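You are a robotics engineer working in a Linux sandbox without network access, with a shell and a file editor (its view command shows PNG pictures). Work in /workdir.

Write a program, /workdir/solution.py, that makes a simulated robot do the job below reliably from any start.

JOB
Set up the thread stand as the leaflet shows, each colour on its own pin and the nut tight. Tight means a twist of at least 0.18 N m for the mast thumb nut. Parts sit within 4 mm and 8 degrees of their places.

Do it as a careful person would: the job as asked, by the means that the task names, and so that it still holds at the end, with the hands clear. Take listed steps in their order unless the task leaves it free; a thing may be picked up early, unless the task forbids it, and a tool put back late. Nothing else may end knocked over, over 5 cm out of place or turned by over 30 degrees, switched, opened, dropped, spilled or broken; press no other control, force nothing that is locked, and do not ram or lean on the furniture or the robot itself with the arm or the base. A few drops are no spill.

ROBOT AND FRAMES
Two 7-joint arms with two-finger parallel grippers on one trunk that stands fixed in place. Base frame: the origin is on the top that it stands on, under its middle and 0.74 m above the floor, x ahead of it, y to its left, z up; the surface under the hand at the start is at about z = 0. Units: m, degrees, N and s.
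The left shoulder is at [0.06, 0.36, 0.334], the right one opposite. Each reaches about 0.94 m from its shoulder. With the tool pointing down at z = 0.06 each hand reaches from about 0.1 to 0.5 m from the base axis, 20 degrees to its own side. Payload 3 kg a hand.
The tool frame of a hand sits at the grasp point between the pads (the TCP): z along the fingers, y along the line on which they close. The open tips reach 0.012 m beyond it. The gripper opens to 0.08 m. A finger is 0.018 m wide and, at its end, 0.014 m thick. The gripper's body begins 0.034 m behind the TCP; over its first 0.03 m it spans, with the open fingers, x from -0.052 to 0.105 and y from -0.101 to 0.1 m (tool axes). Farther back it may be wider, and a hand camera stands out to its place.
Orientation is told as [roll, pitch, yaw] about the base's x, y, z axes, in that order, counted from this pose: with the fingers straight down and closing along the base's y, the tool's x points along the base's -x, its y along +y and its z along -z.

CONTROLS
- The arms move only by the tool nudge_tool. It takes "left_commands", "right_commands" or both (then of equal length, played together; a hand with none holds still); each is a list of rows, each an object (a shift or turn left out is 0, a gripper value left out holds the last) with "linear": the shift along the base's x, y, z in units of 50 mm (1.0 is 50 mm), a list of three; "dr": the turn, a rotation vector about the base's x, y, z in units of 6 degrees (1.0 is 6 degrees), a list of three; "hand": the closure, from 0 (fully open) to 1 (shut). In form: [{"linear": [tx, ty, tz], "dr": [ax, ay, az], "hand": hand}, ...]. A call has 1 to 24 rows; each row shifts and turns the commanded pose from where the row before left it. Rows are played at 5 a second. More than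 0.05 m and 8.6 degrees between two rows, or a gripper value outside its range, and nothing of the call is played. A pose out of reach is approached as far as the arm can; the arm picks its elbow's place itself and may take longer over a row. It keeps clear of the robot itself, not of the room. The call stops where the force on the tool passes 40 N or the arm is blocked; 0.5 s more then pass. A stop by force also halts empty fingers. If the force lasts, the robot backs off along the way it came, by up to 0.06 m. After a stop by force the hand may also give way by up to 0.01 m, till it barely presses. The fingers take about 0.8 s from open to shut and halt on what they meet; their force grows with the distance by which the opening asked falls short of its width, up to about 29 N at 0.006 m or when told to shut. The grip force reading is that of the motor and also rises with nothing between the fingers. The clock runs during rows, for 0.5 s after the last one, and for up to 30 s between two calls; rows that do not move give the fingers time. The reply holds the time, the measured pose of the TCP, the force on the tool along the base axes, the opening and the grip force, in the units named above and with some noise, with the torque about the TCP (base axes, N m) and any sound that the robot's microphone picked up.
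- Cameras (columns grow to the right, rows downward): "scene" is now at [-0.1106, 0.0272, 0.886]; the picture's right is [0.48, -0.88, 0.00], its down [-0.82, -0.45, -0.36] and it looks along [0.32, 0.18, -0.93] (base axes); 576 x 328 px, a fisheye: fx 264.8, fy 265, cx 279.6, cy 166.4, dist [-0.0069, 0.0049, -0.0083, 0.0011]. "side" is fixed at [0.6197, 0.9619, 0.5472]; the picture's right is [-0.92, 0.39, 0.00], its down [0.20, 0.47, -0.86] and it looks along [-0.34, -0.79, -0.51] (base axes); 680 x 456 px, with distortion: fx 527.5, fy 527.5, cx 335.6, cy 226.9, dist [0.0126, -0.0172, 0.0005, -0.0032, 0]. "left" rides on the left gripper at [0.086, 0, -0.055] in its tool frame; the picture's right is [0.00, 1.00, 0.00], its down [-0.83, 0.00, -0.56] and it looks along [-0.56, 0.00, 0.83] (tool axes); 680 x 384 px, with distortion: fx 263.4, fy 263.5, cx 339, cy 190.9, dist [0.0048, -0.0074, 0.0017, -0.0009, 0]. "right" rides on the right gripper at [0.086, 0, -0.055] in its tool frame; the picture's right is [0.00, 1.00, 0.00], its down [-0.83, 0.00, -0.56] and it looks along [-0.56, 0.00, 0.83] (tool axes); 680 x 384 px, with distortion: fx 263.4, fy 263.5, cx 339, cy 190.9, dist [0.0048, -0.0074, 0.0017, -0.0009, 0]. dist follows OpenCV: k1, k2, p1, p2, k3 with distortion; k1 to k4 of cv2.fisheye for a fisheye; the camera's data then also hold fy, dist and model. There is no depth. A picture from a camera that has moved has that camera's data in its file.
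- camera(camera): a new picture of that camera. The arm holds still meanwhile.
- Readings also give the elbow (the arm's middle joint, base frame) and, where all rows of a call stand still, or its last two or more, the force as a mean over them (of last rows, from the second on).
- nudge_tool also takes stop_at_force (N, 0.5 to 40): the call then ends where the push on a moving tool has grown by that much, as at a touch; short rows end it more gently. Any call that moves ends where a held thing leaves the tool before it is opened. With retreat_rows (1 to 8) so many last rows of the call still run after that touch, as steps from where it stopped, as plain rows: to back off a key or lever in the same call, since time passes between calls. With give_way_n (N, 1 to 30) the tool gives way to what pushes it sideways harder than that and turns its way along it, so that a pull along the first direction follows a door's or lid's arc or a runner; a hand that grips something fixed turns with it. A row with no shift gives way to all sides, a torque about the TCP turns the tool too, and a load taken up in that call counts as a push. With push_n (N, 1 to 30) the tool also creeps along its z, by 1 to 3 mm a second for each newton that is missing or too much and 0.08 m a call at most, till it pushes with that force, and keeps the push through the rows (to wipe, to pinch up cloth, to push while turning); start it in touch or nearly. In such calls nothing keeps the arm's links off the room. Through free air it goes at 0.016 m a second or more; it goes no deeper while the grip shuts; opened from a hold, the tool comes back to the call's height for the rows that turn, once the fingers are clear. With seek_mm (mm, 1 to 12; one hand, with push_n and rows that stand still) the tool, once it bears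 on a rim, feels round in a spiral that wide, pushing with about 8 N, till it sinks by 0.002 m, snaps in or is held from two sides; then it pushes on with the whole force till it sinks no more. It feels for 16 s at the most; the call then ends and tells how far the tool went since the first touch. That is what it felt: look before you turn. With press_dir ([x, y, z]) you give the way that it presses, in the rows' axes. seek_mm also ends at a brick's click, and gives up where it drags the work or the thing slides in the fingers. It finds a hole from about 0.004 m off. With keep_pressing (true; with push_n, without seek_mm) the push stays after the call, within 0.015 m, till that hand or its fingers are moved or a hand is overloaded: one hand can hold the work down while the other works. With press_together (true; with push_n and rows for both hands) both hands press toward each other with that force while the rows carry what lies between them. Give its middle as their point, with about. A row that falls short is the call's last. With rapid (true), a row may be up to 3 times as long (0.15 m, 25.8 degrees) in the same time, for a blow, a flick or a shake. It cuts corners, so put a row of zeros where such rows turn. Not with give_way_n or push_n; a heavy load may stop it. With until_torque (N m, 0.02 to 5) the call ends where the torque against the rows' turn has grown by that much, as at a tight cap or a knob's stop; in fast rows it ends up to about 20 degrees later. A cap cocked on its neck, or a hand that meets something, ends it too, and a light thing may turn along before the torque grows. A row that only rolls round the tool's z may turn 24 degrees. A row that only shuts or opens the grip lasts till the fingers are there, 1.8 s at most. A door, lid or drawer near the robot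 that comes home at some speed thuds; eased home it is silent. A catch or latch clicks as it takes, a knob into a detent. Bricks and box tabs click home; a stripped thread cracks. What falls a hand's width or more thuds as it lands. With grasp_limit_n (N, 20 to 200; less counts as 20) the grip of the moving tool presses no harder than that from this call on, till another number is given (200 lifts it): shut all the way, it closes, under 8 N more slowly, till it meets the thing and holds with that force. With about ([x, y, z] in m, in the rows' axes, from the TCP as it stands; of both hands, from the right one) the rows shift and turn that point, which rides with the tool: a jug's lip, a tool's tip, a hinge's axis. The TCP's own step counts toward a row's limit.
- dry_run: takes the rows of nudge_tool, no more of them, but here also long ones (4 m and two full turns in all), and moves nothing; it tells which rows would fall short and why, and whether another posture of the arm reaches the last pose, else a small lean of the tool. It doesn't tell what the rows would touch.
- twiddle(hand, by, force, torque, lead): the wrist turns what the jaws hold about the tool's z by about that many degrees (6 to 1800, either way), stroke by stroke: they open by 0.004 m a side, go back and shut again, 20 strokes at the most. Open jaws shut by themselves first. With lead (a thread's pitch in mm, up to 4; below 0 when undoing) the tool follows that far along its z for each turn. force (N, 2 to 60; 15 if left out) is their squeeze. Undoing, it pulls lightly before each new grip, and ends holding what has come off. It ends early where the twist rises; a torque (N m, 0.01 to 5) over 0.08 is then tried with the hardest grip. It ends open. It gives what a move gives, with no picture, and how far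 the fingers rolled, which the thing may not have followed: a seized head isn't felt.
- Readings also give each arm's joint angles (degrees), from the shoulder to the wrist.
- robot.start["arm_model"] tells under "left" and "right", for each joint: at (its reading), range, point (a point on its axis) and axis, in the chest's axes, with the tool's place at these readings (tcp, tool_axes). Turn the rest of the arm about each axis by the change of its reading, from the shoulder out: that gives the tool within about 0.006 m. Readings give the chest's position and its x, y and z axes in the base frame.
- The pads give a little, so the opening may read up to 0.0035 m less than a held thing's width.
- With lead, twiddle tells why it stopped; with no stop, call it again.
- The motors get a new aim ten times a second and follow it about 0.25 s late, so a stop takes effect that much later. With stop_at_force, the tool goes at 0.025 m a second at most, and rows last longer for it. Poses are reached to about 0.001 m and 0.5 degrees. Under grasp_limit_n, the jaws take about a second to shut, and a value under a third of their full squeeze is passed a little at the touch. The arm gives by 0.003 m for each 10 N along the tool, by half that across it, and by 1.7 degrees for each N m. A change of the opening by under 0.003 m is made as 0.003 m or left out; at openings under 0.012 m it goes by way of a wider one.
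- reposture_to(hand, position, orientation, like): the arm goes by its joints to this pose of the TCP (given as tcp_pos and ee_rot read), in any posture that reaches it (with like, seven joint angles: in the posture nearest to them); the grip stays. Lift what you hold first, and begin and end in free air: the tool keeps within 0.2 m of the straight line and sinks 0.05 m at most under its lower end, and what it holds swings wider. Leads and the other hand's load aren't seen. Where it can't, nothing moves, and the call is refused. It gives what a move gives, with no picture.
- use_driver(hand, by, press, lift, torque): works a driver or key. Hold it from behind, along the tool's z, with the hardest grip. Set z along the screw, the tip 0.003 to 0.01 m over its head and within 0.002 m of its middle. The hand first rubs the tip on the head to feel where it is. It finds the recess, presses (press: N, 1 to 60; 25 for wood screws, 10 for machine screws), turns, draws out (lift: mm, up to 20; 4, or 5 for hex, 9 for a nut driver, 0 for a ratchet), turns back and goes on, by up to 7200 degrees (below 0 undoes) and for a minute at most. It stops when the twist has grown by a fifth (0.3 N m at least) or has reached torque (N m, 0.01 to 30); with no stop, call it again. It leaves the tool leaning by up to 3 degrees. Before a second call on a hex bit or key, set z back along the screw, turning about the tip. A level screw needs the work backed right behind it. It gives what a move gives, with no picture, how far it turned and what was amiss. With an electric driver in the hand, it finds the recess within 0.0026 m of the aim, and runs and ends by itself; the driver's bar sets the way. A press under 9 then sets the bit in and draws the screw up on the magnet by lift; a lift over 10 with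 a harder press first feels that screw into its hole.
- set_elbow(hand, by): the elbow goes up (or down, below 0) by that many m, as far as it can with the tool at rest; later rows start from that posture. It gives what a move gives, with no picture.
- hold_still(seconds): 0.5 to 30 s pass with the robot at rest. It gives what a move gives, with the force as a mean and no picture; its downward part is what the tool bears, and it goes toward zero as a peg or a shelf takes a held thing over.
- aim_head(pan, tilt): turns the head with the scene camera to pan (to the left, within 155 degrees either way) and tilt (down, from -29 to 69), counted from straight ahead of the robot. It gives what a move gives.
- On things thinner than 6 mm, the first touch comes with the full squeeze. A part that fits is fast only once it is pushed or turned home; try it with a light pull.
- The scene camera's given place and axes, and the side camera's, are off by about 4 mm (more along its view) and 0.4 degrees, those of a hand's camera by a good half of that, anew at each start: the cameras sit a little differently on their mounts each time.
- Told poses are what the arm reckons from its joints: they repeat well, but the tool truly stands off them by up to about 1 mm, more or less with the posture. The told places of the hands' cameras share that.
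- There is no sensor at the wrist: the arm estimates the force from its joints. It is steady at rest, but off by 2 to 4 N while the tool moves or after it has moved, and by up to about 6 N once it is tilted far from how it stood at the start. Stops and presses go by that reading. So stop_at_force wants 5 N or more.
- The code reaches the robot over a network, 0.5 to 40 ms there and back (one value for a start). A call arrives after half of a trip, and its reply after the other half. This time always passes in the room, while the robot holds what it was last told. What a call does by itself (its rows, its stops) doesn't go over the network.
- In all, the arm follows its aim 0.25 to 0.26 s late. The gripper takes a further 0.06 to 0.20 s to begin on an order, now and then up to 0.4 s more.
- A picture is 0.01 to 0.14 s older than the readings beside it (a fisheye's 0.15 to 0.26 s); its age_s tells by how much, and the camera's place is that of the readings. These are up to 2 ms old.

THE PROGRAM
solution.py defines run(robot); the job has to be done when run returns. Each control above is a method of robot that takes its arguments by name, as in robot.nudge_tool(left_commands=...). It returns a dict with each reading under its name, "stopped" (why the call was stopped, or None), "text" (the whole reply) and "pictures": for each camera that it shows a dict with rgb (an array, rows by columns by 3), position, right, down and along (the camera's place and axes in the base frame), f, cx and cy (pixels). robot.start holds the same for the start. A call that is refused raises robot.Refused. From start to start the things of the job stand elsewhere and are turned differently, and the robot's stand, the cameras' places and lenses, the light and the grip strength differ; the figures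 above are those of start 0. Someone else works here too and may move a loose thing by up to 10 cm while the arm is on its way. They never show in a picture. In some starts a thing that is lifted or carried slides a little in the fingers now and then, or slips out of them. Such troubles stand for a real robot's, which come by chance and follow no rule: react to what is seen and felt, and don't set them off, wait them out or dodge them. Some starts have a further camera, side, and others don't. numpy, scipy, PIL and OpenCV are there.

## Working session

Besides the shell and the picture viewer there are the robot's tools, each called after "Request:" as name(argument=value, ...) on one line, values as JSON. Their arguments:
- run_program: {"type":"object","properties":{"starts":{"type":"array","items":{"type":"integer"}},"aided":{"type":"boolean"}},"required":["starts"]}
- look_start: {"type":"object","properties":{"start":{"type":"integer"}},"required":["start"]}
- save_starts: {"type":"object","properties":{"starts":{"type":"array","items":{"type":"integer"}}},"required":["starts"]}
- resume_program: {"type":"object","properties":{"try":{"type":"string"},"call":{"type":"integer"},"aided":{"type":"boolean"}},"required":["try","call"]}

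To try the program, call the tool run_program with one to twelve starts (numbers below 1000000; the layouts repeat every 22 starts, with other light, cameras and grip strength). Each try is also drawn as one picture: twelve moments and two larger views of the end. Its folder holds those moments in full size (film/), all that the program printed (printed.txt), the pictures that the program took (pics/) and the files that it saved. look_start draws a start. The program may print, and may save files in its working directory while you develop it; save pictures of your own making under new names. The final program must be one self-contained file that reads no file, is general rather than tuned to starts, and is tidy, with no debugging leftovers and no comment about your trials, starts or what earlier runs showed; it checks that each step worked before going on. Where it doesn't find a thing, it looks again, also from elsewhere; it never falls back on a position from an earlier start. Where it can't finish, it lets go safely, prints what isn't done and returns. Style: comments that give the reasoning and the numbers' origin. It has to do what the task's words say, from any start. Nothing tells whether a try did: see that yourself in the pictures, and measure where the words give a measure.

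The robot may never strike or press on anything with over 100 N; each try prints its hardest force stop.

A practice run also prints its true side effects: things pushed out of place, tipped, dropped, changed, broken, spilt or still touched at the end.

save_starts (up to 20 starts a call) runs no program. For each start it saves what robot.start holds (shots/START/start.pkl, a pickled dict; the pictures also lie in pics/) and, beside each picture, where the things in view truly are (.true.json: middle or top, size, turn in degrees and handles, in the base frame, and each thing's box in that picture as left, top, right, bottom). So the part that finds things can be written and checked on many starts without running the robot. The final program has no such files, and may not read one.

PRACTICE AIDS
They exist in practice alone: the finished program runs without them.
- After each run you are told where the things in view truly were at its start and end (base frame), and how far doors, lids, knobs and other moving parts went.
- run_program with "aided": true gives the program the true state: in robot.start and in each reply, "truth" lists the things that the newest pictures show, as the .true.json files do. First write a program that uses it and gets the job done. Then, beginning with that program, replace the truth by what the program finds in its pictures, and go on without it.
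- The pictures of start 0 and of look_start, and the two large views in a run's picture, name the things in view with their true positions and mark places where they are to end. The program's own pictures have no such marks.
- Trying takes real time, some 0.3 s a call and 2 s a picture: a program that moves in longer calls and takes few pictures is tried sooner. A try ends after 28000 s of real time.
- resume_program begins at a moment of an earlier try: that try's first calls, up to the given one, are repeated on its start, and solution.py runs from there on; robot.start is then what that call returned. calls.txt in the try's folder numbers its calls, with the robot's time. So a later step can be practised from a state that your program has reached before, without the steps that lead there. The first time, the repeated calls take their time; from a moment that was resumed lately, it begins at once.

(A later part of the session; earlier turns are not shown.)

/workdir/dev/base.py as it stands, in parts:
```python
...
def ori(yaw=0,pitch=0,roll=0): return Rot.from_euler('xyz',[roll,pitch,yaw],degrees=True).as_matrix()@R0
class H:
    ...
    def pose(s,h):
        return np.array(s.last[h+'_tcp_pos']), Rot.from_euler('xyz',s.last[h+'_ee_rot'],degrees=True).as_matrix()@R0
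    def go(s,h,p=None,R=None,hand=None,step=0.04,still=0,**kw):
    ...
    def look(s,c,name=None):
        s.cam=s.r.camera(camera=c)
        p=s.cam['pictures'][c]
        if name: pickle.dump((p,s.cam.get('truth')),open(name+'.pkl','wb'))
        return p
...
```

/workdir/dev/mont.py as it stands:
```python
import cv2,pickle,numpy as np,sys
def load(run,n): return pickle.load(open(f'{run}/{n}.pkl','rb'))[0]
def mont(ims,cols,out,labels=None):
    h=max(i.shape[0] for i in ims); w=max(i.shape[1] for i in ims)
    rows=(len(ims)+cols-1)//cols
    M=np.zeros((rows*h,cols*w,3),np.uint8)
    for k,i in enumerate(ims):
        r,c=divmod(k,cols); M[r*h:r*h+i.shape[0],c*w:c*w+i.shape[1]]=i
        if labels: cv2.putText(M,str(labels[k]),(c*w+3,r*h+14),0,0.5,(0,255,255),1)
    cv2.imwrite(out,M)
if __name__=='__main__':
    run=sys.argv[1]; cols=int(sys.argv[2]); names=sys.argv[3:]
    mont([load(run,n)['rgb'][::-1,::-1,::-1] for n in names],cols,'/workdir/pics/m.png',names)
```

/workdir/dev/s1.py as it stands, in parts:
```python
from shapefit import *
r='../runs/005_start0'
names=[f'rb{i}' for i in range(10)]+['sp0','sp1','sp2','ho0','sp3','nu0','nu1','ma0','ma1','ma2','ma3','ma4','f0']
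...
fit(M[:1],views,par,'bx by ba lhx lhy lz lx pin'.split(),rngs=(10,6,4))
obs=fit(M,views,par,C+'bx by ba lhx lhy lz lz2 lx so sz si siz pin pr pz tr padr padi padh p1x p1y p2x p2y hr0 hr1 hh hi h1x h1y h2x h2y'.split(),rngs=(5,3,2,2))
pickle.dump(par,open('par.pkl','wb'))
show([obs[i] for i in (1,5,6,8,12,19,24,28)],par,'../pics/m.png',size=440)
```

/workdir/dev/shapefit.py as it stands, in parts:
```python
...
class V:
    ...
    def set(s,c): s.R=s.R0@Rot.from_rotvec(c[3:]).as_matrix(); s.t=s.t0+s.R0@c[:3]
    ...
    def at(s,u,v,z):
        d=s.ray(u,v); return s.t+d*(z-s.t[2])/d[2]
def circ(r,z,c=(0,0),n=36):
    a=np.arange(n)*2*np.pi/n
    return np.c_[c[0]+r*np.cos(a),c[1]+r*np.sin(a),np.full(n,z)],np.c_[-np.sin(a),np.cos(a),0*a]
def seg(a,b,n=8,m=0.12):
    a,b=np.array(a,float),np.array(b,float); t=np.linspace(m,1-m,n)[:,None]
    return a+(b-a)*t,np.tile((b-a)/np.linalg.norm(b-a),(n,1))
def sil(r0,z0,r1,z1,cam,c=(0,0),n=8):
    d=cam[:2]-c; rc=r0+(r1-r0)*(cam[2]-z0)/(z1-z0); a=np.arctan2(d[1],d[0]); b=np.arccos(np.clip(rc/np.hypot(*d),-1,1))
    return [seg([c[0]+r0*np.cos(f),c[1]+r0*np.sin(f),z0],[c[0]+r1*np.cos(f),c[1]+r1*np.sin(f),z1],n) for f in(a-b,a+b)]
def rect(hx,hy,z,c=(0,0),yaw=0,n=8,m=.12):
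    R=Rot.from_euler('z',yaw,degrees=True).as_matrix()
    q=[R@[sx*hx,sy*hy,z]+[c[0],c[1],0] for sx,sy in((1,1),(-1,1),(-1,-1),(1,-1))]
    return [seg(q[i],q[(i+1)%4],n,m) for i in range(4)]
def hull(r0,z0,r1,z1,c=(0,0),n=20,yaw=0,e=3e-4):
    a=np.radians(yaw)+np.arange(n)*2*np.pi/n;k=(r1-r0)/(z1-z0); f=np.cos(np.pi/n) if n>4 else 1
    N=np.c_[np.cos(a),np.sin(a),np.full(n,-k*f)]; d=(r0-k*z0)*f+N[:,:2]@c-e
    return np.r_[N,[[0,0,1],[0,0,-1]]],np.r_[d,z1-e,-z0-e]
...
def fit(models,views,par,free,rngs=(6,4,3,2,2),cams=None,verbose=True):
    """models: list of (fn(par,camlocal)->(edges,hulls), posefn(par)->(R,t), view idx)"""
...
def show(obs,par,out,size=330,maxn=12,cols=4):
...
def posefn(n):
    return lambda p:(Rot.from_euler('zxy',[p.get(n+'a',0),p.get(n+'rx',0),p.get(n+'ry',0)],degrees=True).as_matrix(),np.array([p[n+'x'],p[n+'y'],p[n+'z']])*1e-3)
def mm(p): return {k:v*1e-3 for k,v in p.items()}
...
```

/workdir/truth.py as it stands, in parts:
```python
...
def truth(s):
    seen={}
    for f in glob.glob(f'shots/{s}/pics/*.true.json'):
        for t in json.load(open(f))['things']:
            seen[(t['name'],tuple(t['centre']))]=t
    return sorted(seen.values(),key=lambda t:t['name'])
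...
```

View /workdir/pics/m.png

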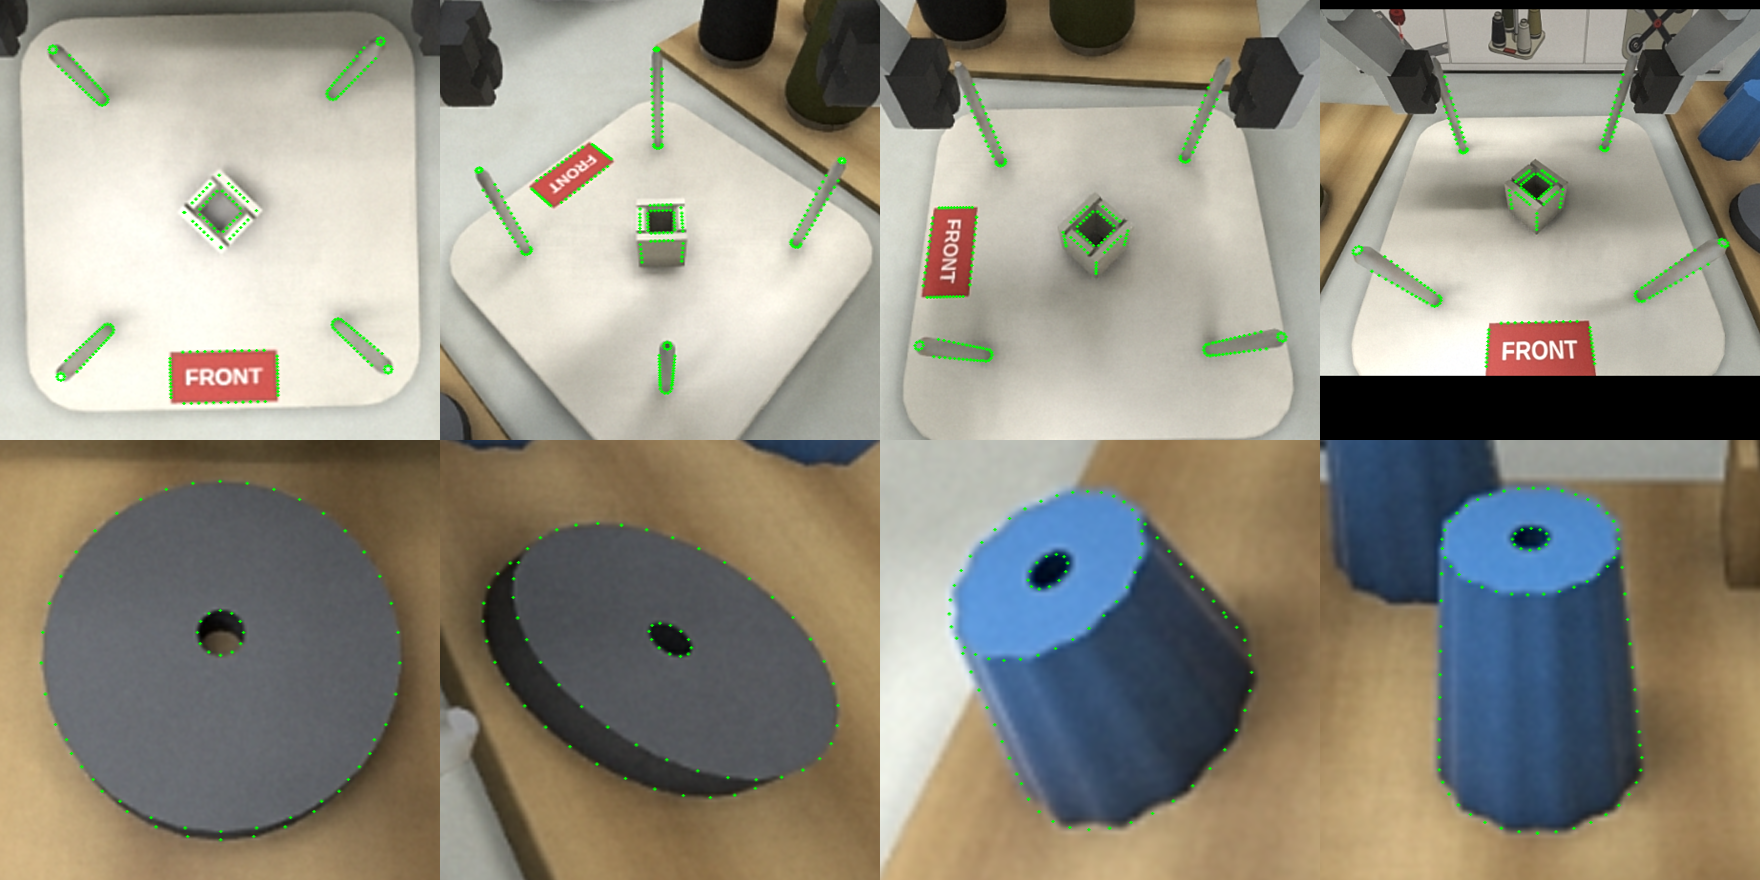

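```bash
cd /workdir; cat >> dev/shapefit.py <<'E'
def sq(h,z0,z1,yaw=0,n=8):
    return [seg([h*2**.5*np.cos(a),h*2**.5*np.sin(a),z0],[h*2**.5*np.cos(a),h*2**.5*np.sin(a),z1],n) for a in np.radians(45+yaw+90*np.arange(4))]
def plate(p,cam):
    p=mm(p);E=rect(p['ph'],p['ph'],p['ptz'],n=14,m=.15)
    for k,(sx,sy) in enumerate(((1,1),(-1,1),(-1,-1),(1,-1))):
        P,T=circ(p['pcr'],p['ptz'],np.array([sx,sy])*(p['ph']-p['pcr']),24);E.append((P[6*k+1:6*k+6],T[6*k+1:6*k+6]))
    return E,[]
def sock(p,cam):
    p=mm(p);E=rect(p['so'],p['so'],p['sz'],yaw=45,n=6,m=.25)+rect(p['si'],p['si'],p['siz'],yaw=45,n=6)+sq(p['so'],.014,p['sz'],45,5)+rect(p['so'],p['so'],.014,yaw=45,n=6)
    return E,[hull(p['so'],0,p['so'],p['siz']-.001,n=4,yaw=45)]
def mast(p,cam):
    p=mm(p);E=sq(p['mw'],.04,p['m1'],n=16)+rect(p['mw'],p['mw'],p['m1'],n=4,m=.2)+sq(p['tw'],p['m1'],p['m2'],n=6)+rect(p['tw'],p['tw'],p['m2'],n=4,m=.2)+sil(p['str'],p['m2']+.002,p['str'],p['m3']-.002,cam,n=5)+[circ(p['stt'],p['m3'],n=8)]
    return E,[hull(p['mw'],0,p['mw'],p['m1'],n=4),hull(p['tw'],0,p['tw'],p['m2'],n=4),hull(p['str'],0,p['str'],p['m3']-.002)]
def wsock(p,cam):
    p=mm(p);E=rect(p['wo'],p['wo'],p['wz'],n=6,m=.25)+sq(p['wo'],0,p['wz'],0,5)+rect(p['wo'],p['wo'],0,n=6)
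    return E,[hull(p['wo'],0,p['wo'],p['wz'],n=4),hull(.007,0,.007,.18,n=4)]
def cone(p,cam):
    p=mm(p);E=[circ(p['cr0'],p['cz0']),circ(p['cr1'],p['cz1']),circ(p['ct1'],p['ch'],n=24),circ(p['ci'],p['ch'],n=24),circ(p['ct0'],p['cz2'],n=24)]+sil(p['cr0'],p['cz0'],p['cr1'],p['cz1'],cam,n=12)+sil(p['ct0'],p['cz2'],p['ct1'],p['ch'],cam,n=4)
    return E,[hull(p['cr0'],p['cz0'],p['cr1'],p['cz1']),hull(p['ct0'],p['cz1'],p['ct1'],p['ch'])]
def arm(p,cam):
    p=mm(p);h=p['ah'];E=rect(p['al'],p['aw'],h,n=16)+rect(p['ai'],p['ai'],h,n=5,m=.2)
    for s in(-1,1):E+=[circ(p['eo'],h,(s*p['ex'],0),12),circ(p['ei'],h,(s*p['ex'],0),8)]
    return E,[]
E
cat > dev/s2.py <<'E'
from shapefit import *
r='../runs/005_start0'
names=[f'rb{i}' for i in range(10)]+['sp0','sp1','sp2','ho0','sp3','nu0','nu1','ma0','ma1','ma2','ma3','ma4','f0']
views=[V(load(r,n),'R') for n in names]; ix=lambda *a:[names.index(n) for n in a]
par=pickle.load(open('par.pkl','rb'))
for v in views: v.set(np.array([par[f'R{i}'] for i in range(6)])*1e-3)
G=lambda n,u,v,z:(views[names.index(n)].at(679-u,383-v,z)*1000).round(1)
print('spacer',G('sp0',425,126,.024),G('sp1',385,107,.024),'nut',G('nu0',409,134,.022),G('sp1',600,131,.022))
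par.update(so=13,sz=44,si=7.4,siz=41,ph=100,ptz=14,pcr=25,mx=484,my=-145,mz=8,ma=0,mw=7,m1=178,tw=5.5,m2=204,m3=220,str=3,stt=1.7,wo=12,wz=30,wx=484,wy=-145,wzz=8)
s=G('sp0',425,126,.024);n=G('nu0',409,134,.022)
par.update(spx=s[0],spy=s[1],spz=8,spr=12,spi=8,sph=16,nx=n[0],ny=n[1],nz=8,nr=13,nh=15,nc=4,ncr=9,ni=3)
wp=lambda p:(np.eye(3),np.array([p['wx'],p['wy'],8])*1e-3)
M=[(plate,posefn('b'),range(10)),(sock,posefn('b'),range(9)),(mast,posefn('m'),ix('ma0','ma1','ma2','ma3','ma4','f0')),(wsock,wp,ix('ma0','ma1','ma2','ma3','ma4','f0')),(spacer,posefn('sp'),ix('sp0','sp1','sp2','sp3','nu0','nu1','rb1')),(nut,posefn('n'),ix('sp1','sp2','sp3','nu0','nu1','f0'))]
O=[]
O+=fit(M[0:1],views,par,'ph ptz pcr'.split(),rngs=(4,3,2))[6:8]
O+=fit(M[1:2],views,par,'so sz si siz'.split(),rngs=(3,2,2))[6:9:2]
O+=fit(M[2:3],views,par,'mx my ma mrx mry mw m1 tw m2 m3 str stt'.split(),rngs=(5,3,2,2))[0:4:3]
O+=fit(M[3:4],views,par,'wx wy wo wz'.split(),rngs=(5,3,2,2))[0:4:3]
O+=fit(M[4:5],views,par,'spx spy spr spi sph'.split(),rngs=(8,5,3,2))[0:2]
O+=fit(M[5:6],views,par,'nx ny nr nh nc ncr ni'.split(),rngs=(8,5,3,2))[1:4:2]
pickle.dump(par,open('par2.pkl','wb'))
show(O,par,'../pics/m.png',size=400)
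E
cd dev; time python3 s2.py
```

```text
spacer [ 320.5 -121.6   24. ] [ 319.2 -121.    24. ] nut [ 309.1 -224.    22. ] [ 307. -226.   22.]
{'ph': 99.28, 'ptz': 12.95, 'pcr': 30.29} med 0.135
{'so': 13.35, 'sz': 45.75, 'si': 7.25, 'siz': 42.67} med 0.17
{'mx': 484.25, 'my': -145.47, 'ma': -1.08, 'mrx': -0.12, 'mry': -0.03, 'mw': 6.73, 'm1': 176.55, 'tw': 4.86, 'm2': 203.22, 'm3': 220.16, 'str': 2.83, 'stt': 1.96} med 0.355
{'wx': 482.01, 'wy': -147.44, 'wo': 11.41, 'wz': 30.04} med 0.186
{'spx': 317.96, 'spy': -121.04, 'spr': 12.0, 'spi': 7.4, 'sph': 17.88} med 0.175
{'nx': 306.02, 'ny': -223.21, 'nr': 12.7, 'nh': 15.79, 'nc': 5.7, 'ncr': 7.77, 'ni': 2.83} med 0.314
real	0m4.138s
user	0m4.120s
sys	0m0.133s
```

View /workdir/pics/m.png

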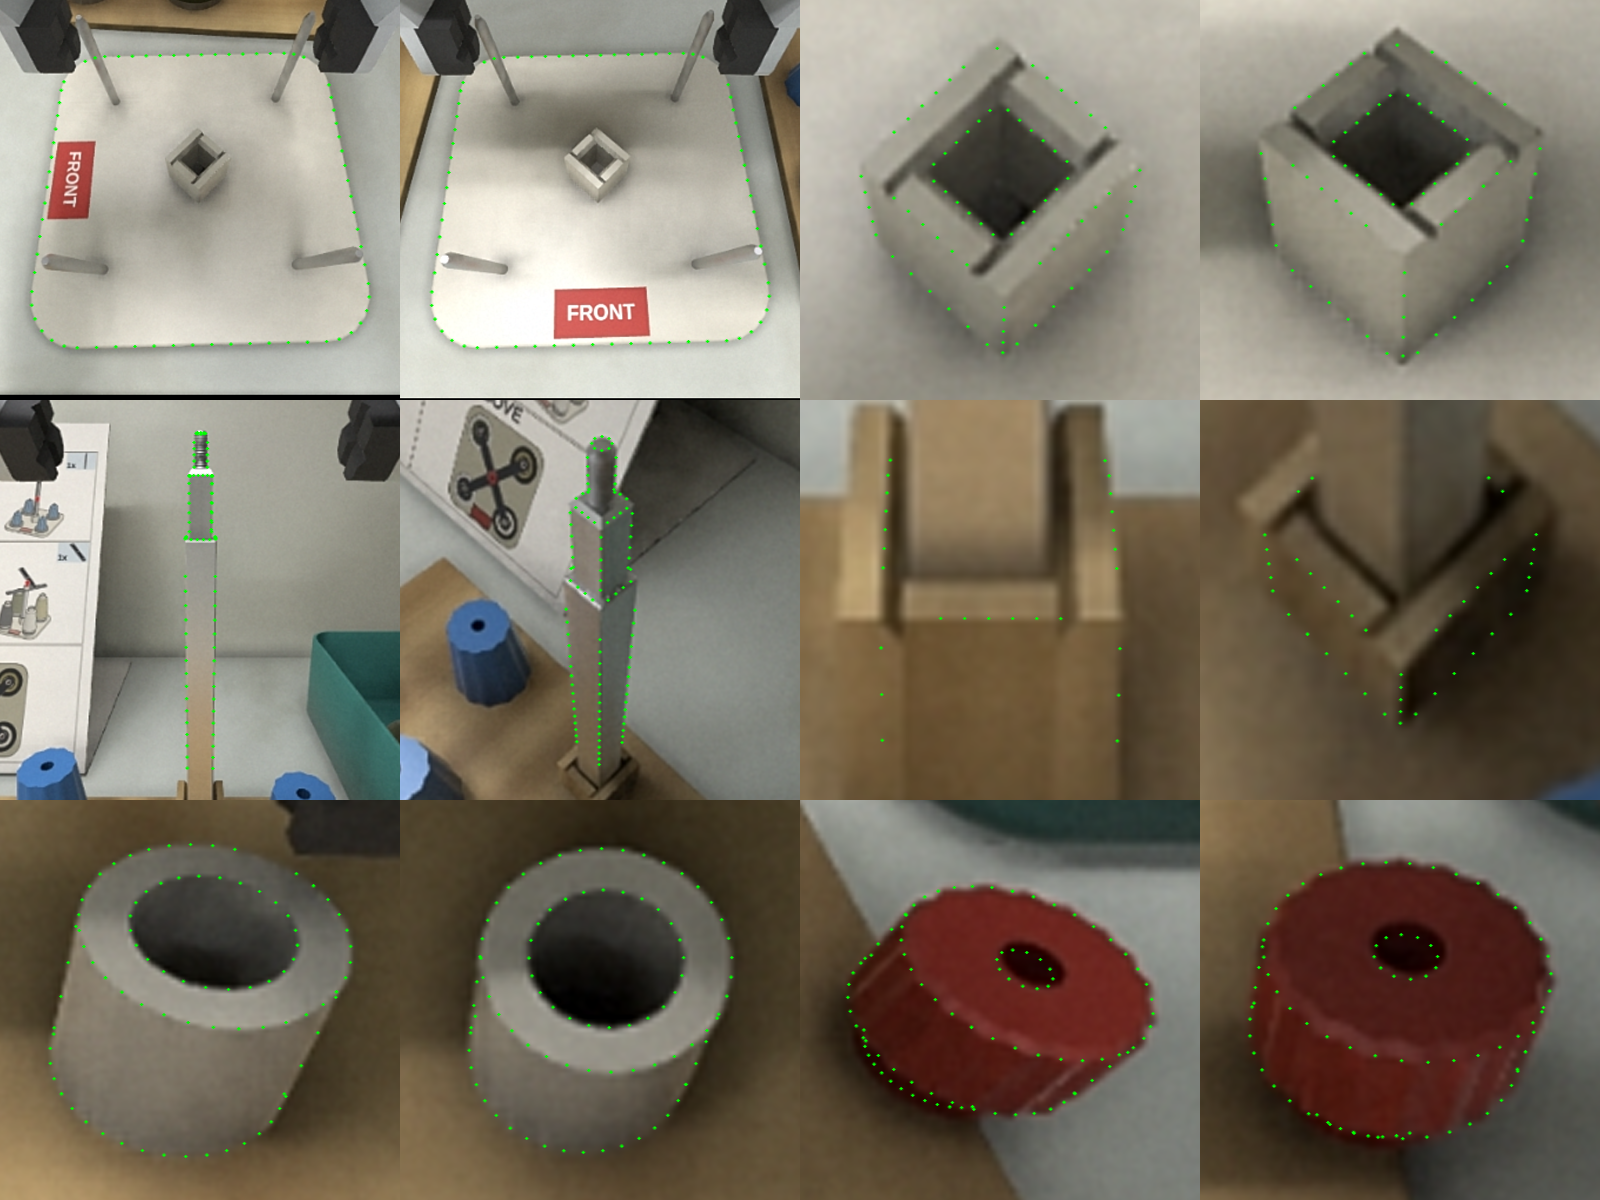

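```bash
cd /workdir
cat dev/base.py > solution.py; cat >> solution.py <<'E'
def run(robot):
    h=H(robot)
    b=[t for t in robot.start['truth'] if 'base' in t['name']]
    def cam(a,c,az,name,pitch=34.2):
        R=ori(az,pitch); h.go(a,np.array(c)-R@[0.086,0,-0.055],R,still=1); h.look(a,name)
    for a in('left','right'):
        p,R=h.pose(a); h.go(a,[min(p[0],0.55),p[1],0.36])
    cam('right',[0.30,-0.36,0.46],0,'R0')
    cam('left',[0.30,0.28,0.46],0,'L0')
    b=b or [t for t in h.cam['truth'] if 'base' in t['name']]
    b=np.array(b[0]['centre'])*[1,1,0]
    def view(a,tgt,dist,elev,az,name):
        d=np.array([np.cos(np.radians(elev))*np.cos(np.radians(az)),np.cos(np.radians(elev))*np.sin(np.radians(az)),-np.sin(np.radians(elev))])
        cam(a,np.array(tgt)-dist*d,az,name,elev-55.8)
    cam('left',[0.36,b[1]+0.28,0.36],0,'L1')
    cam('left',[0.22,b[1]+0.15,0.36],0,'L2',20)
    view('left',b+[0,0,0.03],0.24,70,-70,'L3')
    view('left',b+[0,0,0.03],0.24,60,20,'L4')
    h.go('left',[0.40,b[1]+0.2,0.2],ori(),still=1); h.look('left','L5')
    h.go('left',[0.35,b[1]+0.38,0.2],ori(),still=1); h.look('left','L6')
    h.go('left',[0.35,0.45,0.36],ori())
    cam('right',[0.40,b[1]-0.30,0.37],0,'R1')
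    cam('right',[0.22,b[1]-0.22,0.36],0,'R2',20)
    h.go('right',[0.35,b[1]-0.05,0.28])
    view('right',b+[0,0,0.03],0.24,70,70,'R3')
    view('right',b+[0,0,0.03],0.24,60,-20,'R4')
    h.go('right',[0.47,b[1],0.22],ori(0,-20),still=1); h.look('right','R5')
E
```

```text
(no output)
```

Request:
run_program(starts=[22,23,24,25,26,27,28,29,30,31,32], aided=true)

```text
start 22: the program ran to its end; ended at 33 s after 30 calls; force stops 0; side effects: none; picture: runs/006_start22/film.png
truly, at the start (base frame, m): thread stand base middle [0.348, 0.154, 0.045], turned -88.0 degrees; cone pad middle [0.229, -0.007, 0.013], turned 28.0 degrees; cone holder middle [0.42, -0.01, 0.033], turned -90.0 degrees; overlock cone middle [0.345, 0.332, 0.067], turned -94.0 degrees; cone pad middle [0.253, -0.1, 0.013], turned -90.0 degrees; cone holder middle [0.415, -0.09, 0.033], turned -90.0 degrees; overlock cone middle [0.296, 0.424, 0.067], turned 9.0 degrees; cone pad middle [0.138, -0.19, 0.005], turned -128.0 degrees; cone holder middle [0.466, -0.197, 0.033], turned -143.0 degrees; overlock cone middle [0.252, 0.338, 0.067], turned -94.0 degrees; cone pad middle [0.34, -0.012, 0.013], turned -90.0 degrees; cone holder middle [0.485, -0.06, 0.033], turned -90.0 degrees; overlock cone middle [0.402, 0.424, 0.067], turned -72.0 degrees; square mast middle [0.483, -0.145, 0.118], turned -90.0 degrees; thread guide arm middle [0.321, 0.522, 0.018], turned -4.0 degrees; thread guide arm middle [0.324, 0.572, 0.018], turned -4.0 degrees
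truly, at the end (base frame, m): thread stand base middle [0.348, 0.154, 0.045], turned -88.0 degrees; cone pad middle [0.229, -0.007, 0.013], turned 28.0 degrees; cone holder middle [0.42, -0.01, 0.033], turned -90.0 degrees; overlock cone middle [0.345, 0.332, 0.067], turned -94.0 degrees; cone pad middle [0.253, -0.1, 0.013], turned -90.0 degrees; cone holder middle [0.415, -0.09, 0.033], turned -90.0 degrees; overlock cone middle [0.296, 0.424, 0.067], turned 9.0 degrees; cone pad middle [0.138, -0.19, 0.005], turned -128.0 degrees; cone holder middle [0.466, -0.197, 0.033], turned -143.0 degrees; overlock cone middle [0.252, 0.338, 0.067], turned -94.0 degrees; cone pad middle [0.34, -0.012, 0.013], turned -90.0 degrees; cone holder middle [0.485, -0.06, 0.033], turned -90.0 degrees; overlock cone middle [0.402, 0.424, 0.067], turned -72.0 degrees; square mast middle [0.483, -0.145, 0.118], turned -90.0 degrees; thread guide arm middle [0.321, 0.522, 0.018], turned -4.0 degrees; thread guide arm middle [0.324, 0.572, 0.018], turned -4.0 degrees

start 23: the program ran to its end; ended at 33 s after 30 calls; force stops 0; side effects: none; picture: runs/006_start23/film.png
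truly, at the start (base frame, m): thread stand base middle [0.355, 0.05, 0.045], turned -90.0 degrees; cone pad middle [0.181, -0.103, 0.005], turned -123.0 degrees; cone holder middle [0.42, -0.11, 0.033], turned -90.0 degrees; overlock cone middle [0.463, 0.315, 0.067], turned 6.0 degrees; cone pad middle [0.341, -0.293, 0.013], turned -30.0 degrees; cone holder middle [0.404, -0.207, 0.033], turned -142.0 degrees; overlock cone middle [0.183, 0.302, 0.059], turned -6.0 degrees; cone pad middle [0.181, -0.28, 0.005], turned 57.0 degrees; cone holder middle [0.415, -0.285, 0.033], turned -90.0 degrees; overlock cone middle [0.26, 0.238, 0.067], turned -92.0 degrees; cone pad middle [0.321, -0.14, 0.013], turned 153.0 degrees; cone holder middle [0.485, -0.102, 0.033], turned -111.0 degrees; overlock cone middle [0.374, 0.231, 0.067], turned -3.0 degrees; square mast middle [0.483, -0.245, 0.118], turned -90.0 degrees; thread guide arm middle [0.323, 0.424, 0.018], turned -2.0 degrees; thread guide arm middle [0.324, 0.474, 0.018], turned -2.0 degrees
truly, at the end (base frame, m): thread stand base middle [0.355, 0.05, 0.045], turned -90.0 degrees; cone pad middle [0.181, -0.103, 0.005], turned -123.0 degrees; cone holder middle [0.42, -0.11, 0.033], turned -90.0 degrees; overlock cone middle [0.463, 0.315, 0.067], turned 6.0 degrees; cone pad middle [0.341, -0.293, 0.013], turned -30.0 degrees; cone holder middle [0.404, -0.207, 0.033], turned -142.0 degrees; overlock cone middle [0.183, 0.302, 0.059], turned -6.0 degrees; cone pad middle [0.181, -0.28, 0.005], turned 57.0 degrees; cone holder middle [0.415, -0.285, 0.033], turned -90.0 degrees; overlock cone middle [0.26, 0.238, 0.067], turned -92.0 degrees; cone pad middle [0.321, -0.14, 0.013], turned 153.0 degrees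; cone holder middle [0.485, -0.102, 0.033], turned -111.0 degrees; overlock cone middle [0.374, 0.231, 0.067], turned -3.0 degrees; square mast middle [0.483, -0.245, 0.118], turned -90.0 degrees; thread guide arm middle [0.323, 0.424, 0.018], turned -2.0 degrees; thread guide arm middle [0.324, 0.474, 0.018], turned -2.0 degrees

start 24: the program ran to its end; ended at 33 s after 30 calls; force stops 0; side effects: none; picture: runs/006_start24/film.png
truly, at the start (base frame, m): thread stand base middle [0.355, -0.05, 0.045], turned -90.0 degrees; cone pad middle [0.253, -0.212, 0.013], turned -90.0 degrees; cone holder middle [0.479, -0.395, 0.033], turned 156.0 degrees; overlock cone middle [0.446, 0.107, 0.067], turned 6.0 degrees; cone pad middle [0.232, -0.3, 0.013], turned 135.0 degrees; cone holder middle [0.415, -0.29, 0.033], turned -90.0 degrees; overlock cone middle [0.185, 0.22, 0.059], turned 143.0 degrees; cone pad middle [0.222, -0.39, 0.013], turned 88.0 degrees; cone holder middle [0.387, -0.358, 0.033], turned 87.0 degrees; overlock cone middle [0.246, 0.126, 0.067], turned -11.0 degrees; cone pad middle [0.339, -0.243, 0.013], turned -3.0 degrees; cone holder middle [0.469, -0.195, 0.033], turned -162.0 degrees; overlock cone middle [0.383, 0.193, 0.067], turned 89.0 degrees; square mast middle [0.483, -0.345, 0.118], turned -90.0 degrees; thread guide arm middle [0.32, 0.31, 0.018], turned 0.0 degrees; thread guide arm middle [0.32, 0.36, 0.018], turned 0.0 degrees
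truly, at the end (base frame, m): thread stand base middle [0.355, -0.05, 0.045], turned -90.0 degrees; cone pad middle [0.253, -0.212, 0.013], turned -90.0 degrees; cone holder middle [0.479, -0.395, 0.033], turned 156.0 degrees; overlock cone middle [0.446, 0.107, 0.067], turned 6.0 degrees; cone pad middle [0.232, -0.3, 0.013], turned 135.0 degrees; cone holder middle [0.415, -0.29, 0.033], turned -90.0 degrees; overlock cone middle [0.185, 0.22, 0.059], turned 143.0 degrees; cone pad middle [0.222, -0.39, 0.013], turned 88.0 degrees; cone holder middle [0.387, -0.358, 0.033], turned 87.0 degrees; overlock cone middle [0.246, 0.126, 0.067], turned -11.0 degrees; cone pad middle [0.339, -0.243, 0.013], turned -3.0 degrees; cone holder middle [0.469, -0.195, 0.033], turned -162.0 degrees; overlock cone middle [0.383, 0.193, 0.067], turned 89.0 degrees; square mast middle [0.483, -0.345, 0.118], turned -90.0 degrees; thread guide arm middle [0.32, 0.31, 0.018], turned 0.0 degrees; thread guide arm middle [0.32, 0.36, 0.018], turned 0.0 degrees

start 25: the program ran to its end; ended at 33 s after 30 calls; force stops 0; side effects: none; picture: runs/006_start25/film.png
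truly, at the start (base frame, m): thread stand base middle [0.355, -0.05, 0.045], turned -90.0 degrees; cone pad middle [0.253, -0.212, 0.013], turned -90.0 degrees; cone holder middle [0.42, -0.21, 0.033], turned -90.0 degrees; overlock cone middle [0.376, 0.242, 0.067], turned 177.0 degrees; cone pad middle [0.22, -0.299, 0.013], turned 140.0 degrees; cone holder middle [0.426, -0.331, 0.033], turned -109.0 degrees; overlock cone middle [0.263, 0.218, 0.067], turned -90.0 degrees; cone pad middle [0.212, -0.398, 0.012], turned 111.0 degrees; cone holder middle [0.437, -0.403, 0.033], turned 147.0 degrees; overlock cone middle [0.117, 0.118, 0.059], turned 107.0 degrees; cone pad middle [0.34, -0.212, 0.013], turned -90.0 degrees; cone holder middle [0.485, -0.26, 0.033], turned -90.0 degrees; overlock cone middle [0.45, 0.109, 0.067], turned 61.0 degrees; square mast middle [0.483, -0.345, 0.118], turned -90.0 degrees; thread guide arm middle [0.32, 0.31, 0.018], turned 0.0 degrees; thread guide arm middle [0.32, 0.36, 0.018], turned 0.0 degrees
truly, at the end (base frame, m): thread stand base middle [0.355, -0.05, 0.045], turned -90.0 degrees; cone pad middle [0.253, -0.212, 0.013], turned -90.0 degrees; cone holder middle [0.42, -0.21, 0.033], turned -90.0 degrees; overlock cone middle [0.376, 0.242, 0.067], turned 177.0 degrees; cone pad middle [0.22, -0.299, 0.013], turned 140.0 degrees; cone holder middle [0.426, -0.331, 0.033], turned -109.0 degrees; overlock cone middle [0.263, 0.218, 0.067], turned -90.0 degrees; cone pad middle [0.212, -0.398, 0.012], turned 111.0 degrees; cone holder middle [0.437, -0.403, 0.033], turned 147.0 degrees; overlock cone middle [0.117, 0.118, 0.059], turned 107.0 degrees; cone pad middle [0.34, -0.212, 0.013], turned -90.0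 degrees; cone holder middle [0.485, -0.26, 0.033], turned -90.0 degrees; overlock cone middle [0.45, 0.109, 0.067], turned 61.0 degrees; square mast middle [0.483, -0.345, 0.118], turned -90.0 degrees; thread guide arm middle [0.32, 0.31, 0.018], turned 0.0 degrees; thread guide arm middle [0.32, 0.36, 0.018], turned 0.0 degrees

start 26: the program ran to its end; ended at 33 s after 30 calls; force stops 0; side effects: none; picture: runs/006_start26/film.png
truly, at the start (base frame, m): thread stand base middle [0.417, 0.143, 0.045], turned -91.0 degrees; cone pad middle [0.22, -0.001, 0.013], turned 4.0 degrees; cone holder middle [0.42, -0.01, 0.033], turned -90.0 degrees; overlock cone middle [0.345, 0.338, 0.067], turned -91.0 degrees; cone pad middle [0.343, -0.095, 0.013], turned -79.0 degrees; cone holder middle [0.415, -0.09, 0.033], turned -90.0 degrees; overlock cone middle [0.271, 0.444, 0.067], turned 114.0 degrees; cone pad middle [0.148, -0.191, 0.005], turned -31.0 degrees; cone holder middle [0.45, -0.193, 0.033], turned 158.0 degrees; overlock cone middle [0.251, 0.34, 0.067], turned -91.0 degrees; cone pad middle [0.34, -0.012, 0.013], turned -90.0 degrees; cone holder middle [0.485, -0.06, 0.033], turned -90.0 degrees; overlock cone middle [0.38, 0.428, 0.067], turned -27.0 degrees; square mast middle [0.483, -0.145, 0.118], turned -90.0 degrees; thread guide arm middle [0.312, 0.527, 0.018], turned -1.0 degrees; thread guide arm middle [0.313, 0.577, 0.018], turned -1.0 degrees
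truly, at the end (base frame, m): thread stand base middle [0.417, 0.143, 0.045], turned -91.0 degrees; cone pad middle [0.22, -0.001, 0.013], turned 4.0 degrees; cone holder middle [0.42, -0.01, 0.033], turned -90.0 degrees; overlock cone middle [0.345, 0.338, 0.067], turned -91.0 degrees; cone pad middle [0.343, -0.095, 0.013], turned -79.0 degrees; cone holder middle [0.415, -0.09, 0.033], turned -90.0 degrees; overlock cone middle [0.271, 0.444, 0.067], turned 114.0 degrees; cone pad middle [0.148, -0.191, 0.005], turned -31.0 degrees; cone holder middle [0.45, -0.193, 0.033], turned 158.0 degrees; overlock cone middle [0.251, 0.34, 0.067], turned -91.0 degrees; cone pad middle [0.34, -0.012, 0.013], turned -90.0 degrees; cone holder middle [0.485, -0.06, 0.033], turned -90.0 degrees; overlock cone middle [0.38, 0.428, 0.067], turned -27.0 degrees; square mast middle [0.483, -0.145, 0.118], turned -90.0 degrees; thread guide arm middle [0.312, 0.527, 0.018], turned -1.0 degrees; thread guide arm middle [0.313, 0.577, 0.018], turned -1.0 degrees

start 27: the program ran to its end; ended at 33 s after 30 calls; force stops 0; side effects: none; picture: runs/006_start27/film.png
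truly, at the start (base frame, m): thread stand base middle [0.355, 0.05, 0.045], turned -90.0 degrees; cone pad middle [0.253, -0.112, 0.013], turned -90.0 degrees; cone holder middle [0.42, -0.11, 0.033], turned -90.0 degrees; overlock cone middle [0.357, 0.222, 0.067], turned -90.0 degrees; cone pad middle [0.253, -0.2, 0.013], turned -90.0 degrees; cone holder middle [0.411, -0.21, 0.033], turned 127.0 degrees; overlock cone middle [0.237, 0.321, 0.067], turned 175.0 degrees; cone pad middle [0.14, -0.221, 0.005], turned -167.0 degrees; cone holder middle [0.461, -0.291, 0.033], turned 86.0 degrees; overlock cone middle [0.273, 0.236, 0.067], turned 163.0 degrees; cone pad middle [0.34, -0.112, 0.013], turned -90.0 degrees; cone holder middle [0.485, -0.16, 0.033], turned -90.0 degrees; overlock cone middle [0.357, 0.318, 0.067], turned -90.0 degrees; square mast middle [0.483, -0.245, 0.118], turned -90.0 degrees; thread guide arm middle [0.32, 0.41, 0.018], turned 0.0 degrees; thread guide arm middle [0.32, 0.46, 0.018], turned 0.0 degrees
truly, at the end (base frame, m): thread stand base middle [0.355, 0.05, 0.045], turned -90.0 degrees; cone pad middle [0.253, -0.112, 0.013], turned -90.0 degrees; cone holder middle [0.42, -0.11, 0.033], turned -90.0 degrees; overlock cone middle [0.357, 0.222, 0.067], turned -90.0 degrees; cone pad middle [0.253, -0.2, 0.013], turned -90.0 degrees; cone holder middle [0.411, -0.21, 0.033], turned 127.0 degrees; overlock cone middle [0.237, 0.321, 0.067], turned 175.0 degrees; cone pad middle [0.14, -0.221, 0.005], turned -167.0 degrees; cone holder middle [0.461, -0.291, 0.033], turned 86.0 degrees; overlock cone middle [0.273, 0.236, 0.067], turned 163.0 degrees; cone pad middle [0.34, -0.112, 0.013], turned -90.0 degrees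; cone holder middle [0.485, -0.16, 0.033], turned -90.0 degrees; overlock cone middle [0.357, 0.318, 0.067], turned -90.0 degrees; square mast middle [0.483, -0.245, 0.118], turned -90.0 degrees; thread guide arm middle [0.32, 0.41, 0.018], turned 0.0 degrees; thread guide arm middle [0.32, 0.46, 0.018], turned 0.0 degrees

start 28: the program ran to its end; ended at 32 s after 30 calls; force stops 0; side effects: none; picture: runs/006_start28/film.png
truly, at the start (base frame, m): thread stand base middle [0.356, -0.004, 0.045], turned -91.0 degrees; cone pad middle [0.168, -0.212, 0.005], turned -93.0 degrees; cone holder middle [0.42, -0.16, 0.033], turned -90.0 degrees; overlock cone middle [0.357, 0.172, 0.067], turned -90.0 degrees; cone pad middle [0.253, -0.25, 0.013], turned -90.0 degrees; cone holder middle [0.459, -0.23, 0.033], turned -18.0 degrees; overlock cone middle [0.132, 0.241, 0.059], turned -128.0 degrees; cone pad middle [0.253, -0.338, 0.013], turned -90.0 degrees; cone holder middle [0.431, -0.309, 0.033], turned 168.0 degrees; overlock cone middle [0.264, 0.194, 0.067], turned -76.0 degrees; cone pad middle [0.34, -0.162, 0.013], turned -90.0 degrees; cone holder middle [0.34, -0.344, 0.033], turned -179.0 degrees; overlock cone middle [0.444, 0.197, 0.067], turned -161.0 degrees; square mast middle [0.483, -0.295, 0.118], turned -90.0 degrees; thread guide arm middle [0.32, 0.36, 0.018], turned 0.0 degrees; thread guide arm middle [0.32, 0.41, 0.018], turned 0.0 degrees
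truly, at the end (base frame, m): thread stand base middle [0.356, -0.004, 0.045], turned -91.0 degrees; cone pad middle [0.168, -0.212, 0.005], turned -93.0 degrees; cone holder middle [0.42, -0.16, 0.033], turned -90.0 degrees; overlock cone middle [0.357, 0.172, 0.067], turned -90.0 degrees; cone pad middle [0.253, -0.25, 0.013], turned -90.0 degrees; cone holder middle [0.459, -0.23, 0.033], turned -18.0 degrees; overlock cone middle [0.132, 0.241, 0.059], turned -128.0 degrees; cone pad middle [0.253, -0.338, 0.013], turned -90.0 degrees; cone holder middle [0.431, -0.309, 0.033], turned 168.0 degrees; overlock cone middle [0.264, 0.194, 0.067], turned -76.0 degrees; cone pad middle [0.34, -0.162, 0.013], turned -90.0 degrees; cone holder middle [0.34, -0.344, 0.033], turned -179.0 degrees; overlock cone middle [0.444, 0.197, 0.067], turned -161.0 degrees; square mast middle [0.483, -0.295, 0.118], turned -90.0 degrees; thread guide arm middle [0.32, 0.36, 0.018], turned 0.0 degrees; thread guide arm middle [0.32, 0.41, 0.018], turned 0.0 degrees

start 29: the program ran to its end; ended at 33 s after 30 calls; force stops 0; side effects: none; picture: runs/006_start29/film.png
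truly, at the start (base frame, m): thread stand base middle [0.384, -0.145, 0.045], turned -88.0 degrees; cone pad middle [0.253, -0.312, 0.013], turned -90.0 degrees; cone holder middle [0.42, -0.31, 0.033], turned -90.0 degrees; overlock cone middle [0.455, 0.098, 0.067], turned 127.0 degrees; cone pad middle [0.253, -0.4, 0.013], turned -90.0 degrees; cone holder middle [0.415, -0.39, 0.033], turned -90.0 degrees; overlock cone middle [0.145, 0.149, 0.059], turned -105.0 degrees; cone pad middle [0.157, -0.465, 0.005], turned 135.0 degrees; cone holder middle [0.474, -0.509, 0.033], turned -89.0 degrees; overlock cone middle [0.138, 0.022, 0.059], turned -169.0 degrees; cone pad middle [0.34, -0.312, 0.013], turned -90.0 degrees; cone holder middle [0.485, -0.36, 0.033], turned -90.0 degrees; overlock cone middle [0.357, 0.118, 0.067], turned -90.0 degrees; square mast middle [0.483, -0.445, 0.118], turned -90.0 degrees; thread guide arm middle [0.32, 0.21, 0.018], turned 0.0 degrees; thread guide arm middle [0.32, 0.26, 0.018], turned 0.0 degrees
truly, at the end (base frame, m): thread stand base middle [0.384, -0.145, 0.045], turned -88.0 degrees; cone pad middle [0.253, -0.312, 0.013], turned -90.0 degrees; cone holder middle [0.42, -0.31, 0.033], turned -90.0 degrees; overlock cone middle [0.455, 0.098, 0.067], turned 127.0 degrees; cone pad middle [0.253, -0.4, 0.013], turned -90.0 degrees; cone holder middle [0.415, -0.39, 0.033], turned -90.0 degrees; overlock cone middle [0.145, 0.149, 0.059], turned -105.0 degrees; cone pad middle [0.157, -0.465, 0.005], turned 135.0 degrees; cone holder middle [0.474, -0.509, 0.033], turned -89.0 degrees; overlock cone middle [0.138, 0.022, 0.059], turned -169.0 degrees; cone pad middle [0.34, -0.312, 0.013], turned -90.0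 degrees; cone holder middle [0.485, -0.36, 0.033], turned -90.0 degrees; overlock cone middle [0.357, 0.118, 0.067], turned -90.0 degrees; square mast middle [0.483, -0.445, 0.118], turned -90.0 degrees; thread guide arm middle [0.32, 0.21, 0.018], turned 0.0 degrees; thread guide arm middle [0.32, 0.26, 0.018], turned 0.0 degrees

start 30: the program ran to its end; ended at 34 s after 30 calls; force stops 0; side effects: none; picture: runs/006_start30/film.png
truly, at the start (base frame, m): thread stand base middle [0.352, -0.145, 0.045], turned -91.0 degrees; cone pad middle [0.253, -0.312, 0.013], turned -90.0 degrees; cone holder middle [0.42, -0.31, 0.033], turned -90.0 degrees; overlock cone middle [0.394, 0.009, 0.067], turned -171.0 degrees; cone pad middle [0.253, -0.4, 0.013], turned -90.0 degrees; cone holder middle [0.415, -0.39, 0.033], turned -90.0 degrees; overlock cone middle [0.263, 0.118, 0.067], turned -90.0 degrees; cone pad middle [0.14, -0.52, 0.005], turned 34.0 degrees; cone holder middle [0.451, -0.503, 0.033], turned 149.0 degrees; overlock cone middle [0.141, 0.053, 0.059], turned 106.0 degrees; cone pad middle [0.34, -0.312, 0.013], turned -90.0 degrees; cone holder middle [0.485, -0.36, 0.033], turned -90.0 degrees; overlock cone middle [0.44, 0.136, 0.067], turned -153.0 degrees; square mast middle [0.483, -0.445, 0.118], turned -90.0 degrees; thread guide arm middle [0.32, 0.21, 0.018], turned 0.0 degrees; thread guide arm middle [0.32, 0.26, 0.018], turned 0.0 degrees
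truly, at the end (base frame, m): thread stand base middle [0.352, -0.145, 0.045], turned -91.0 degrees; cone pad middle [0.253, -0.312, 0.013], turned -90.0 degrees; cone holder middle [0.42, -0.31, 0.033], turned -90.0 degrees; overlock cone middle [0.394, 0.009, 0.067], turned -171.0 degrees; cone pad middle [0.253, -0.4, 0.013], turned -90.0 degrees; cone holder middle [0.415, -0.39, 0.033], turned -90.0 degrees; overlock cone middle [0.263, 0.118, 0.067], turned -90.0 degrees; cone pad middle [0.14, -0.52, 0.005], turned 34.0 degrees; cone holder middle [0.451, -0.503, 0.033], turned 149.0 degrees; overlock cone middle [0.141, 0.053, 0.059], turned 106.0 degrees; cone pad middle [0.34, -0.312, 0.013], turned -90.0 degrees; cone holder middle [0.485, -0.36, 0.033], turned -90.0 degrees; overlock cone middle [0.44, 0.136, 0.067], turned -153.0 degrees; square mast middle [0.483, -0.445, 0.118], turned -90.0 degrees; thread guide arm middle [0.32, 0.21, 0.018], turned 0.0 degrees; thread guide arm middle [0.32, 0.26, 0.018], turned 0.0 degrees

start 31: the program ran to its end; ended at 33 s after 30 calls; force stops 0; side effects: none; picture: runs/006_start31/film.png
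truly, at the start (base frame, m): thread stand base middle [0.369, 0.149, 0.045], turned -91.0 degrees; cone pad middle [0.253, -0.012, 0.013], turned -90.0 degrees; cone holder middle [0.42, -0.01, 0.033], turned -90.0 degrees; overlock cone middle [0.375, 0.306, 0.067], turned 4.0 degrees; cone pad middle [0.253, -0.1, 0.013], turned -90.0 degrees; cone holder middle [0.415, -0.09, 0.033], turned -90.0 degrees; overlock cone middle [0.222, 0.422, 0.067], turned -17.0 degrees; cone pad middle [0.148, -0.217, 0.005], turned -91.0 degrees; cone holder middle [0.415, -0.185, 0.033], turned -90.0 degrees; overlock cone middle [0.276, 0.321, 0.067], turned -1.0 degrees; cone pad middle [0.34, -0.012, 0.013], turned -90.0 degrees; cone holder middle [0.335, -0.104, 0.033], turned -160.0 degrees; overlock cone middle [0.472, 0.363, 0.067], turned 48.0 degrees; square mast middle [0.483, -0.145, 0.118], turned -90.0 degrees; thread guide arm middle [0.325, 0.509, 0.018], turned -1.0 degrees; thread guide arm middle [0.326, 0.559, 0.018], turned -1.0 degrees
truly, at the end (base frame, m): thread stand base middle [0.369, 0.149, 0.045], turned -91.0 degrees; cone pad middle [0.253, -0.012, 0.013], turned -90.0 degrees; cone holder middle [0.42, -0.01, 0.033], turned -90.0 degrees; overlock cone middle [0.375, 0.306, 0.067], turned 4.0 degrees; cone pad middle [0.253, -0.1, 0.013], turned -90.0 degrees; cone holder middle [0.415, -0.09, 0.033], turned -90.0 degrees; overlock cone middle [0.222, 0.422, 0.067], turned -17.0 degrees; cone pad middle [0.148, -0.217, 0.005], turned -91.0 degrees; cone holder middle [0.415, -0.185, 0.033], turned -90.0 degrees; overlock cone middle [0.276, 0.321, 0.067], turned -1.0 degrees; cone pad middle [0.34, -0.012, 0.013], turned -90.0 degrees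; cone holder middle [0.335, -0.104, 0.033], turned -160.0 degrees; overlock cone middle [0.472, 0.363, 0.067], turned 48.0 degrees; square mast middle [0.483, -0.145, 0.118], turned -90.0 degrees; thread guide arm middle [0.325, 0.509, 0.018], turned -1.0 degrees; thread guide arm middle [0.326, 0.559, 0.018], turned -1.0 degrees

start 32: the program ran to its end; ended at 34 s after 30 calls; force stops 0; side effects: none; picture: runs/006_start32/film.png
truly, at the start (base frame, m): thread stand base middle [0.267, -0.055, 0.045], turned 180.0 degrees; cone pad middle [0.253, -0.212, 0.013], turned -90.0 degrees; cone holder middle [0.42, -0.21, 0.033], turned -90.0 degrees; overlock cone middle [0.378, 0.104, 0.067], turned 142.0 degrees; cone pad middle [0.217, -0.298, 0.013], turned 128.0 degrees; cone holder middle [0.415, -0.29, 0.033], turned -90.0 degrees; overlock cone middle [0.257, 0.24, 0.067], turned -156.0 degrees; cone pad middle [0.253, -0.388, 0.013], turned -90.0 degrees; cone holder middle [0.398, -0.375, 0.033], turned -117.0 degrees; overlock cone middle [0.089, 0.167, 0.059], turned 68.0 degrees; cone pad middle [0.337, -0.254, 0.013], turned -40.0 degrees; cone holder middle [0.485, -0.26, 0.033], turned -90.0 degrees; overlock cone middle [0.482, 0.201, 0.067], turned 22.0 degrees; square mast middle [0.483, -0.345, 0.118], turned -90.0 degrees; thread guide arm middle [0.32, 0.31, 0.018], turned 0.0 degrees; thread guide arm middle [0.32, 0.36, 0.018], turned 0.0 degrees
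truly, at the end (base frame, m): thread stand base middle [0.267, -0.055, 0.045], turned 180.0 degrees; cone pad middle [0.253, -0.212, 0.013], turned -90.0 degrees; cone holder middle [0.42, -0.21, 0.033], turned -90.0 degrees; overlock cone middle [0.435, 0.151, 0.067], turned 142.0 degrees; cone pad middle [0.217, -0.298, 0.013], turned 128.0 degrees; cone holder middle [0.415, -0.29, 0.033], turned -90.0 degrees; overlock cone middle [0.257, 0.24, 0.067], turned -156.0 degrees; cone pad middle [0.253, -0.388, 0.013], turned -90.0 degrees; cone holder middle [0.398, -0.375, 0.033], turned -117.0 degrees; overlock cone middle [0.089, 0.167, 0.059], turned 68.0 degrees; cone pad middle [0.337, -0.254, 0.013], turned -40.0 degrees; cone holder middle [0.485, -0.26, 0.033], turned -90.0 degrees; overlock cone middle [0.482, 0.201, 0.067], turned 22.0 degrees; square mast middle [0.483, -0.345, 0.118], turned -90.0 degrees; thread guide arm middle [0.32, 0.31, 0.018], turned 0.0 degrees; thread guide arm middle [0.32, 0.36, 0.018], turned 0.0 degrees
```

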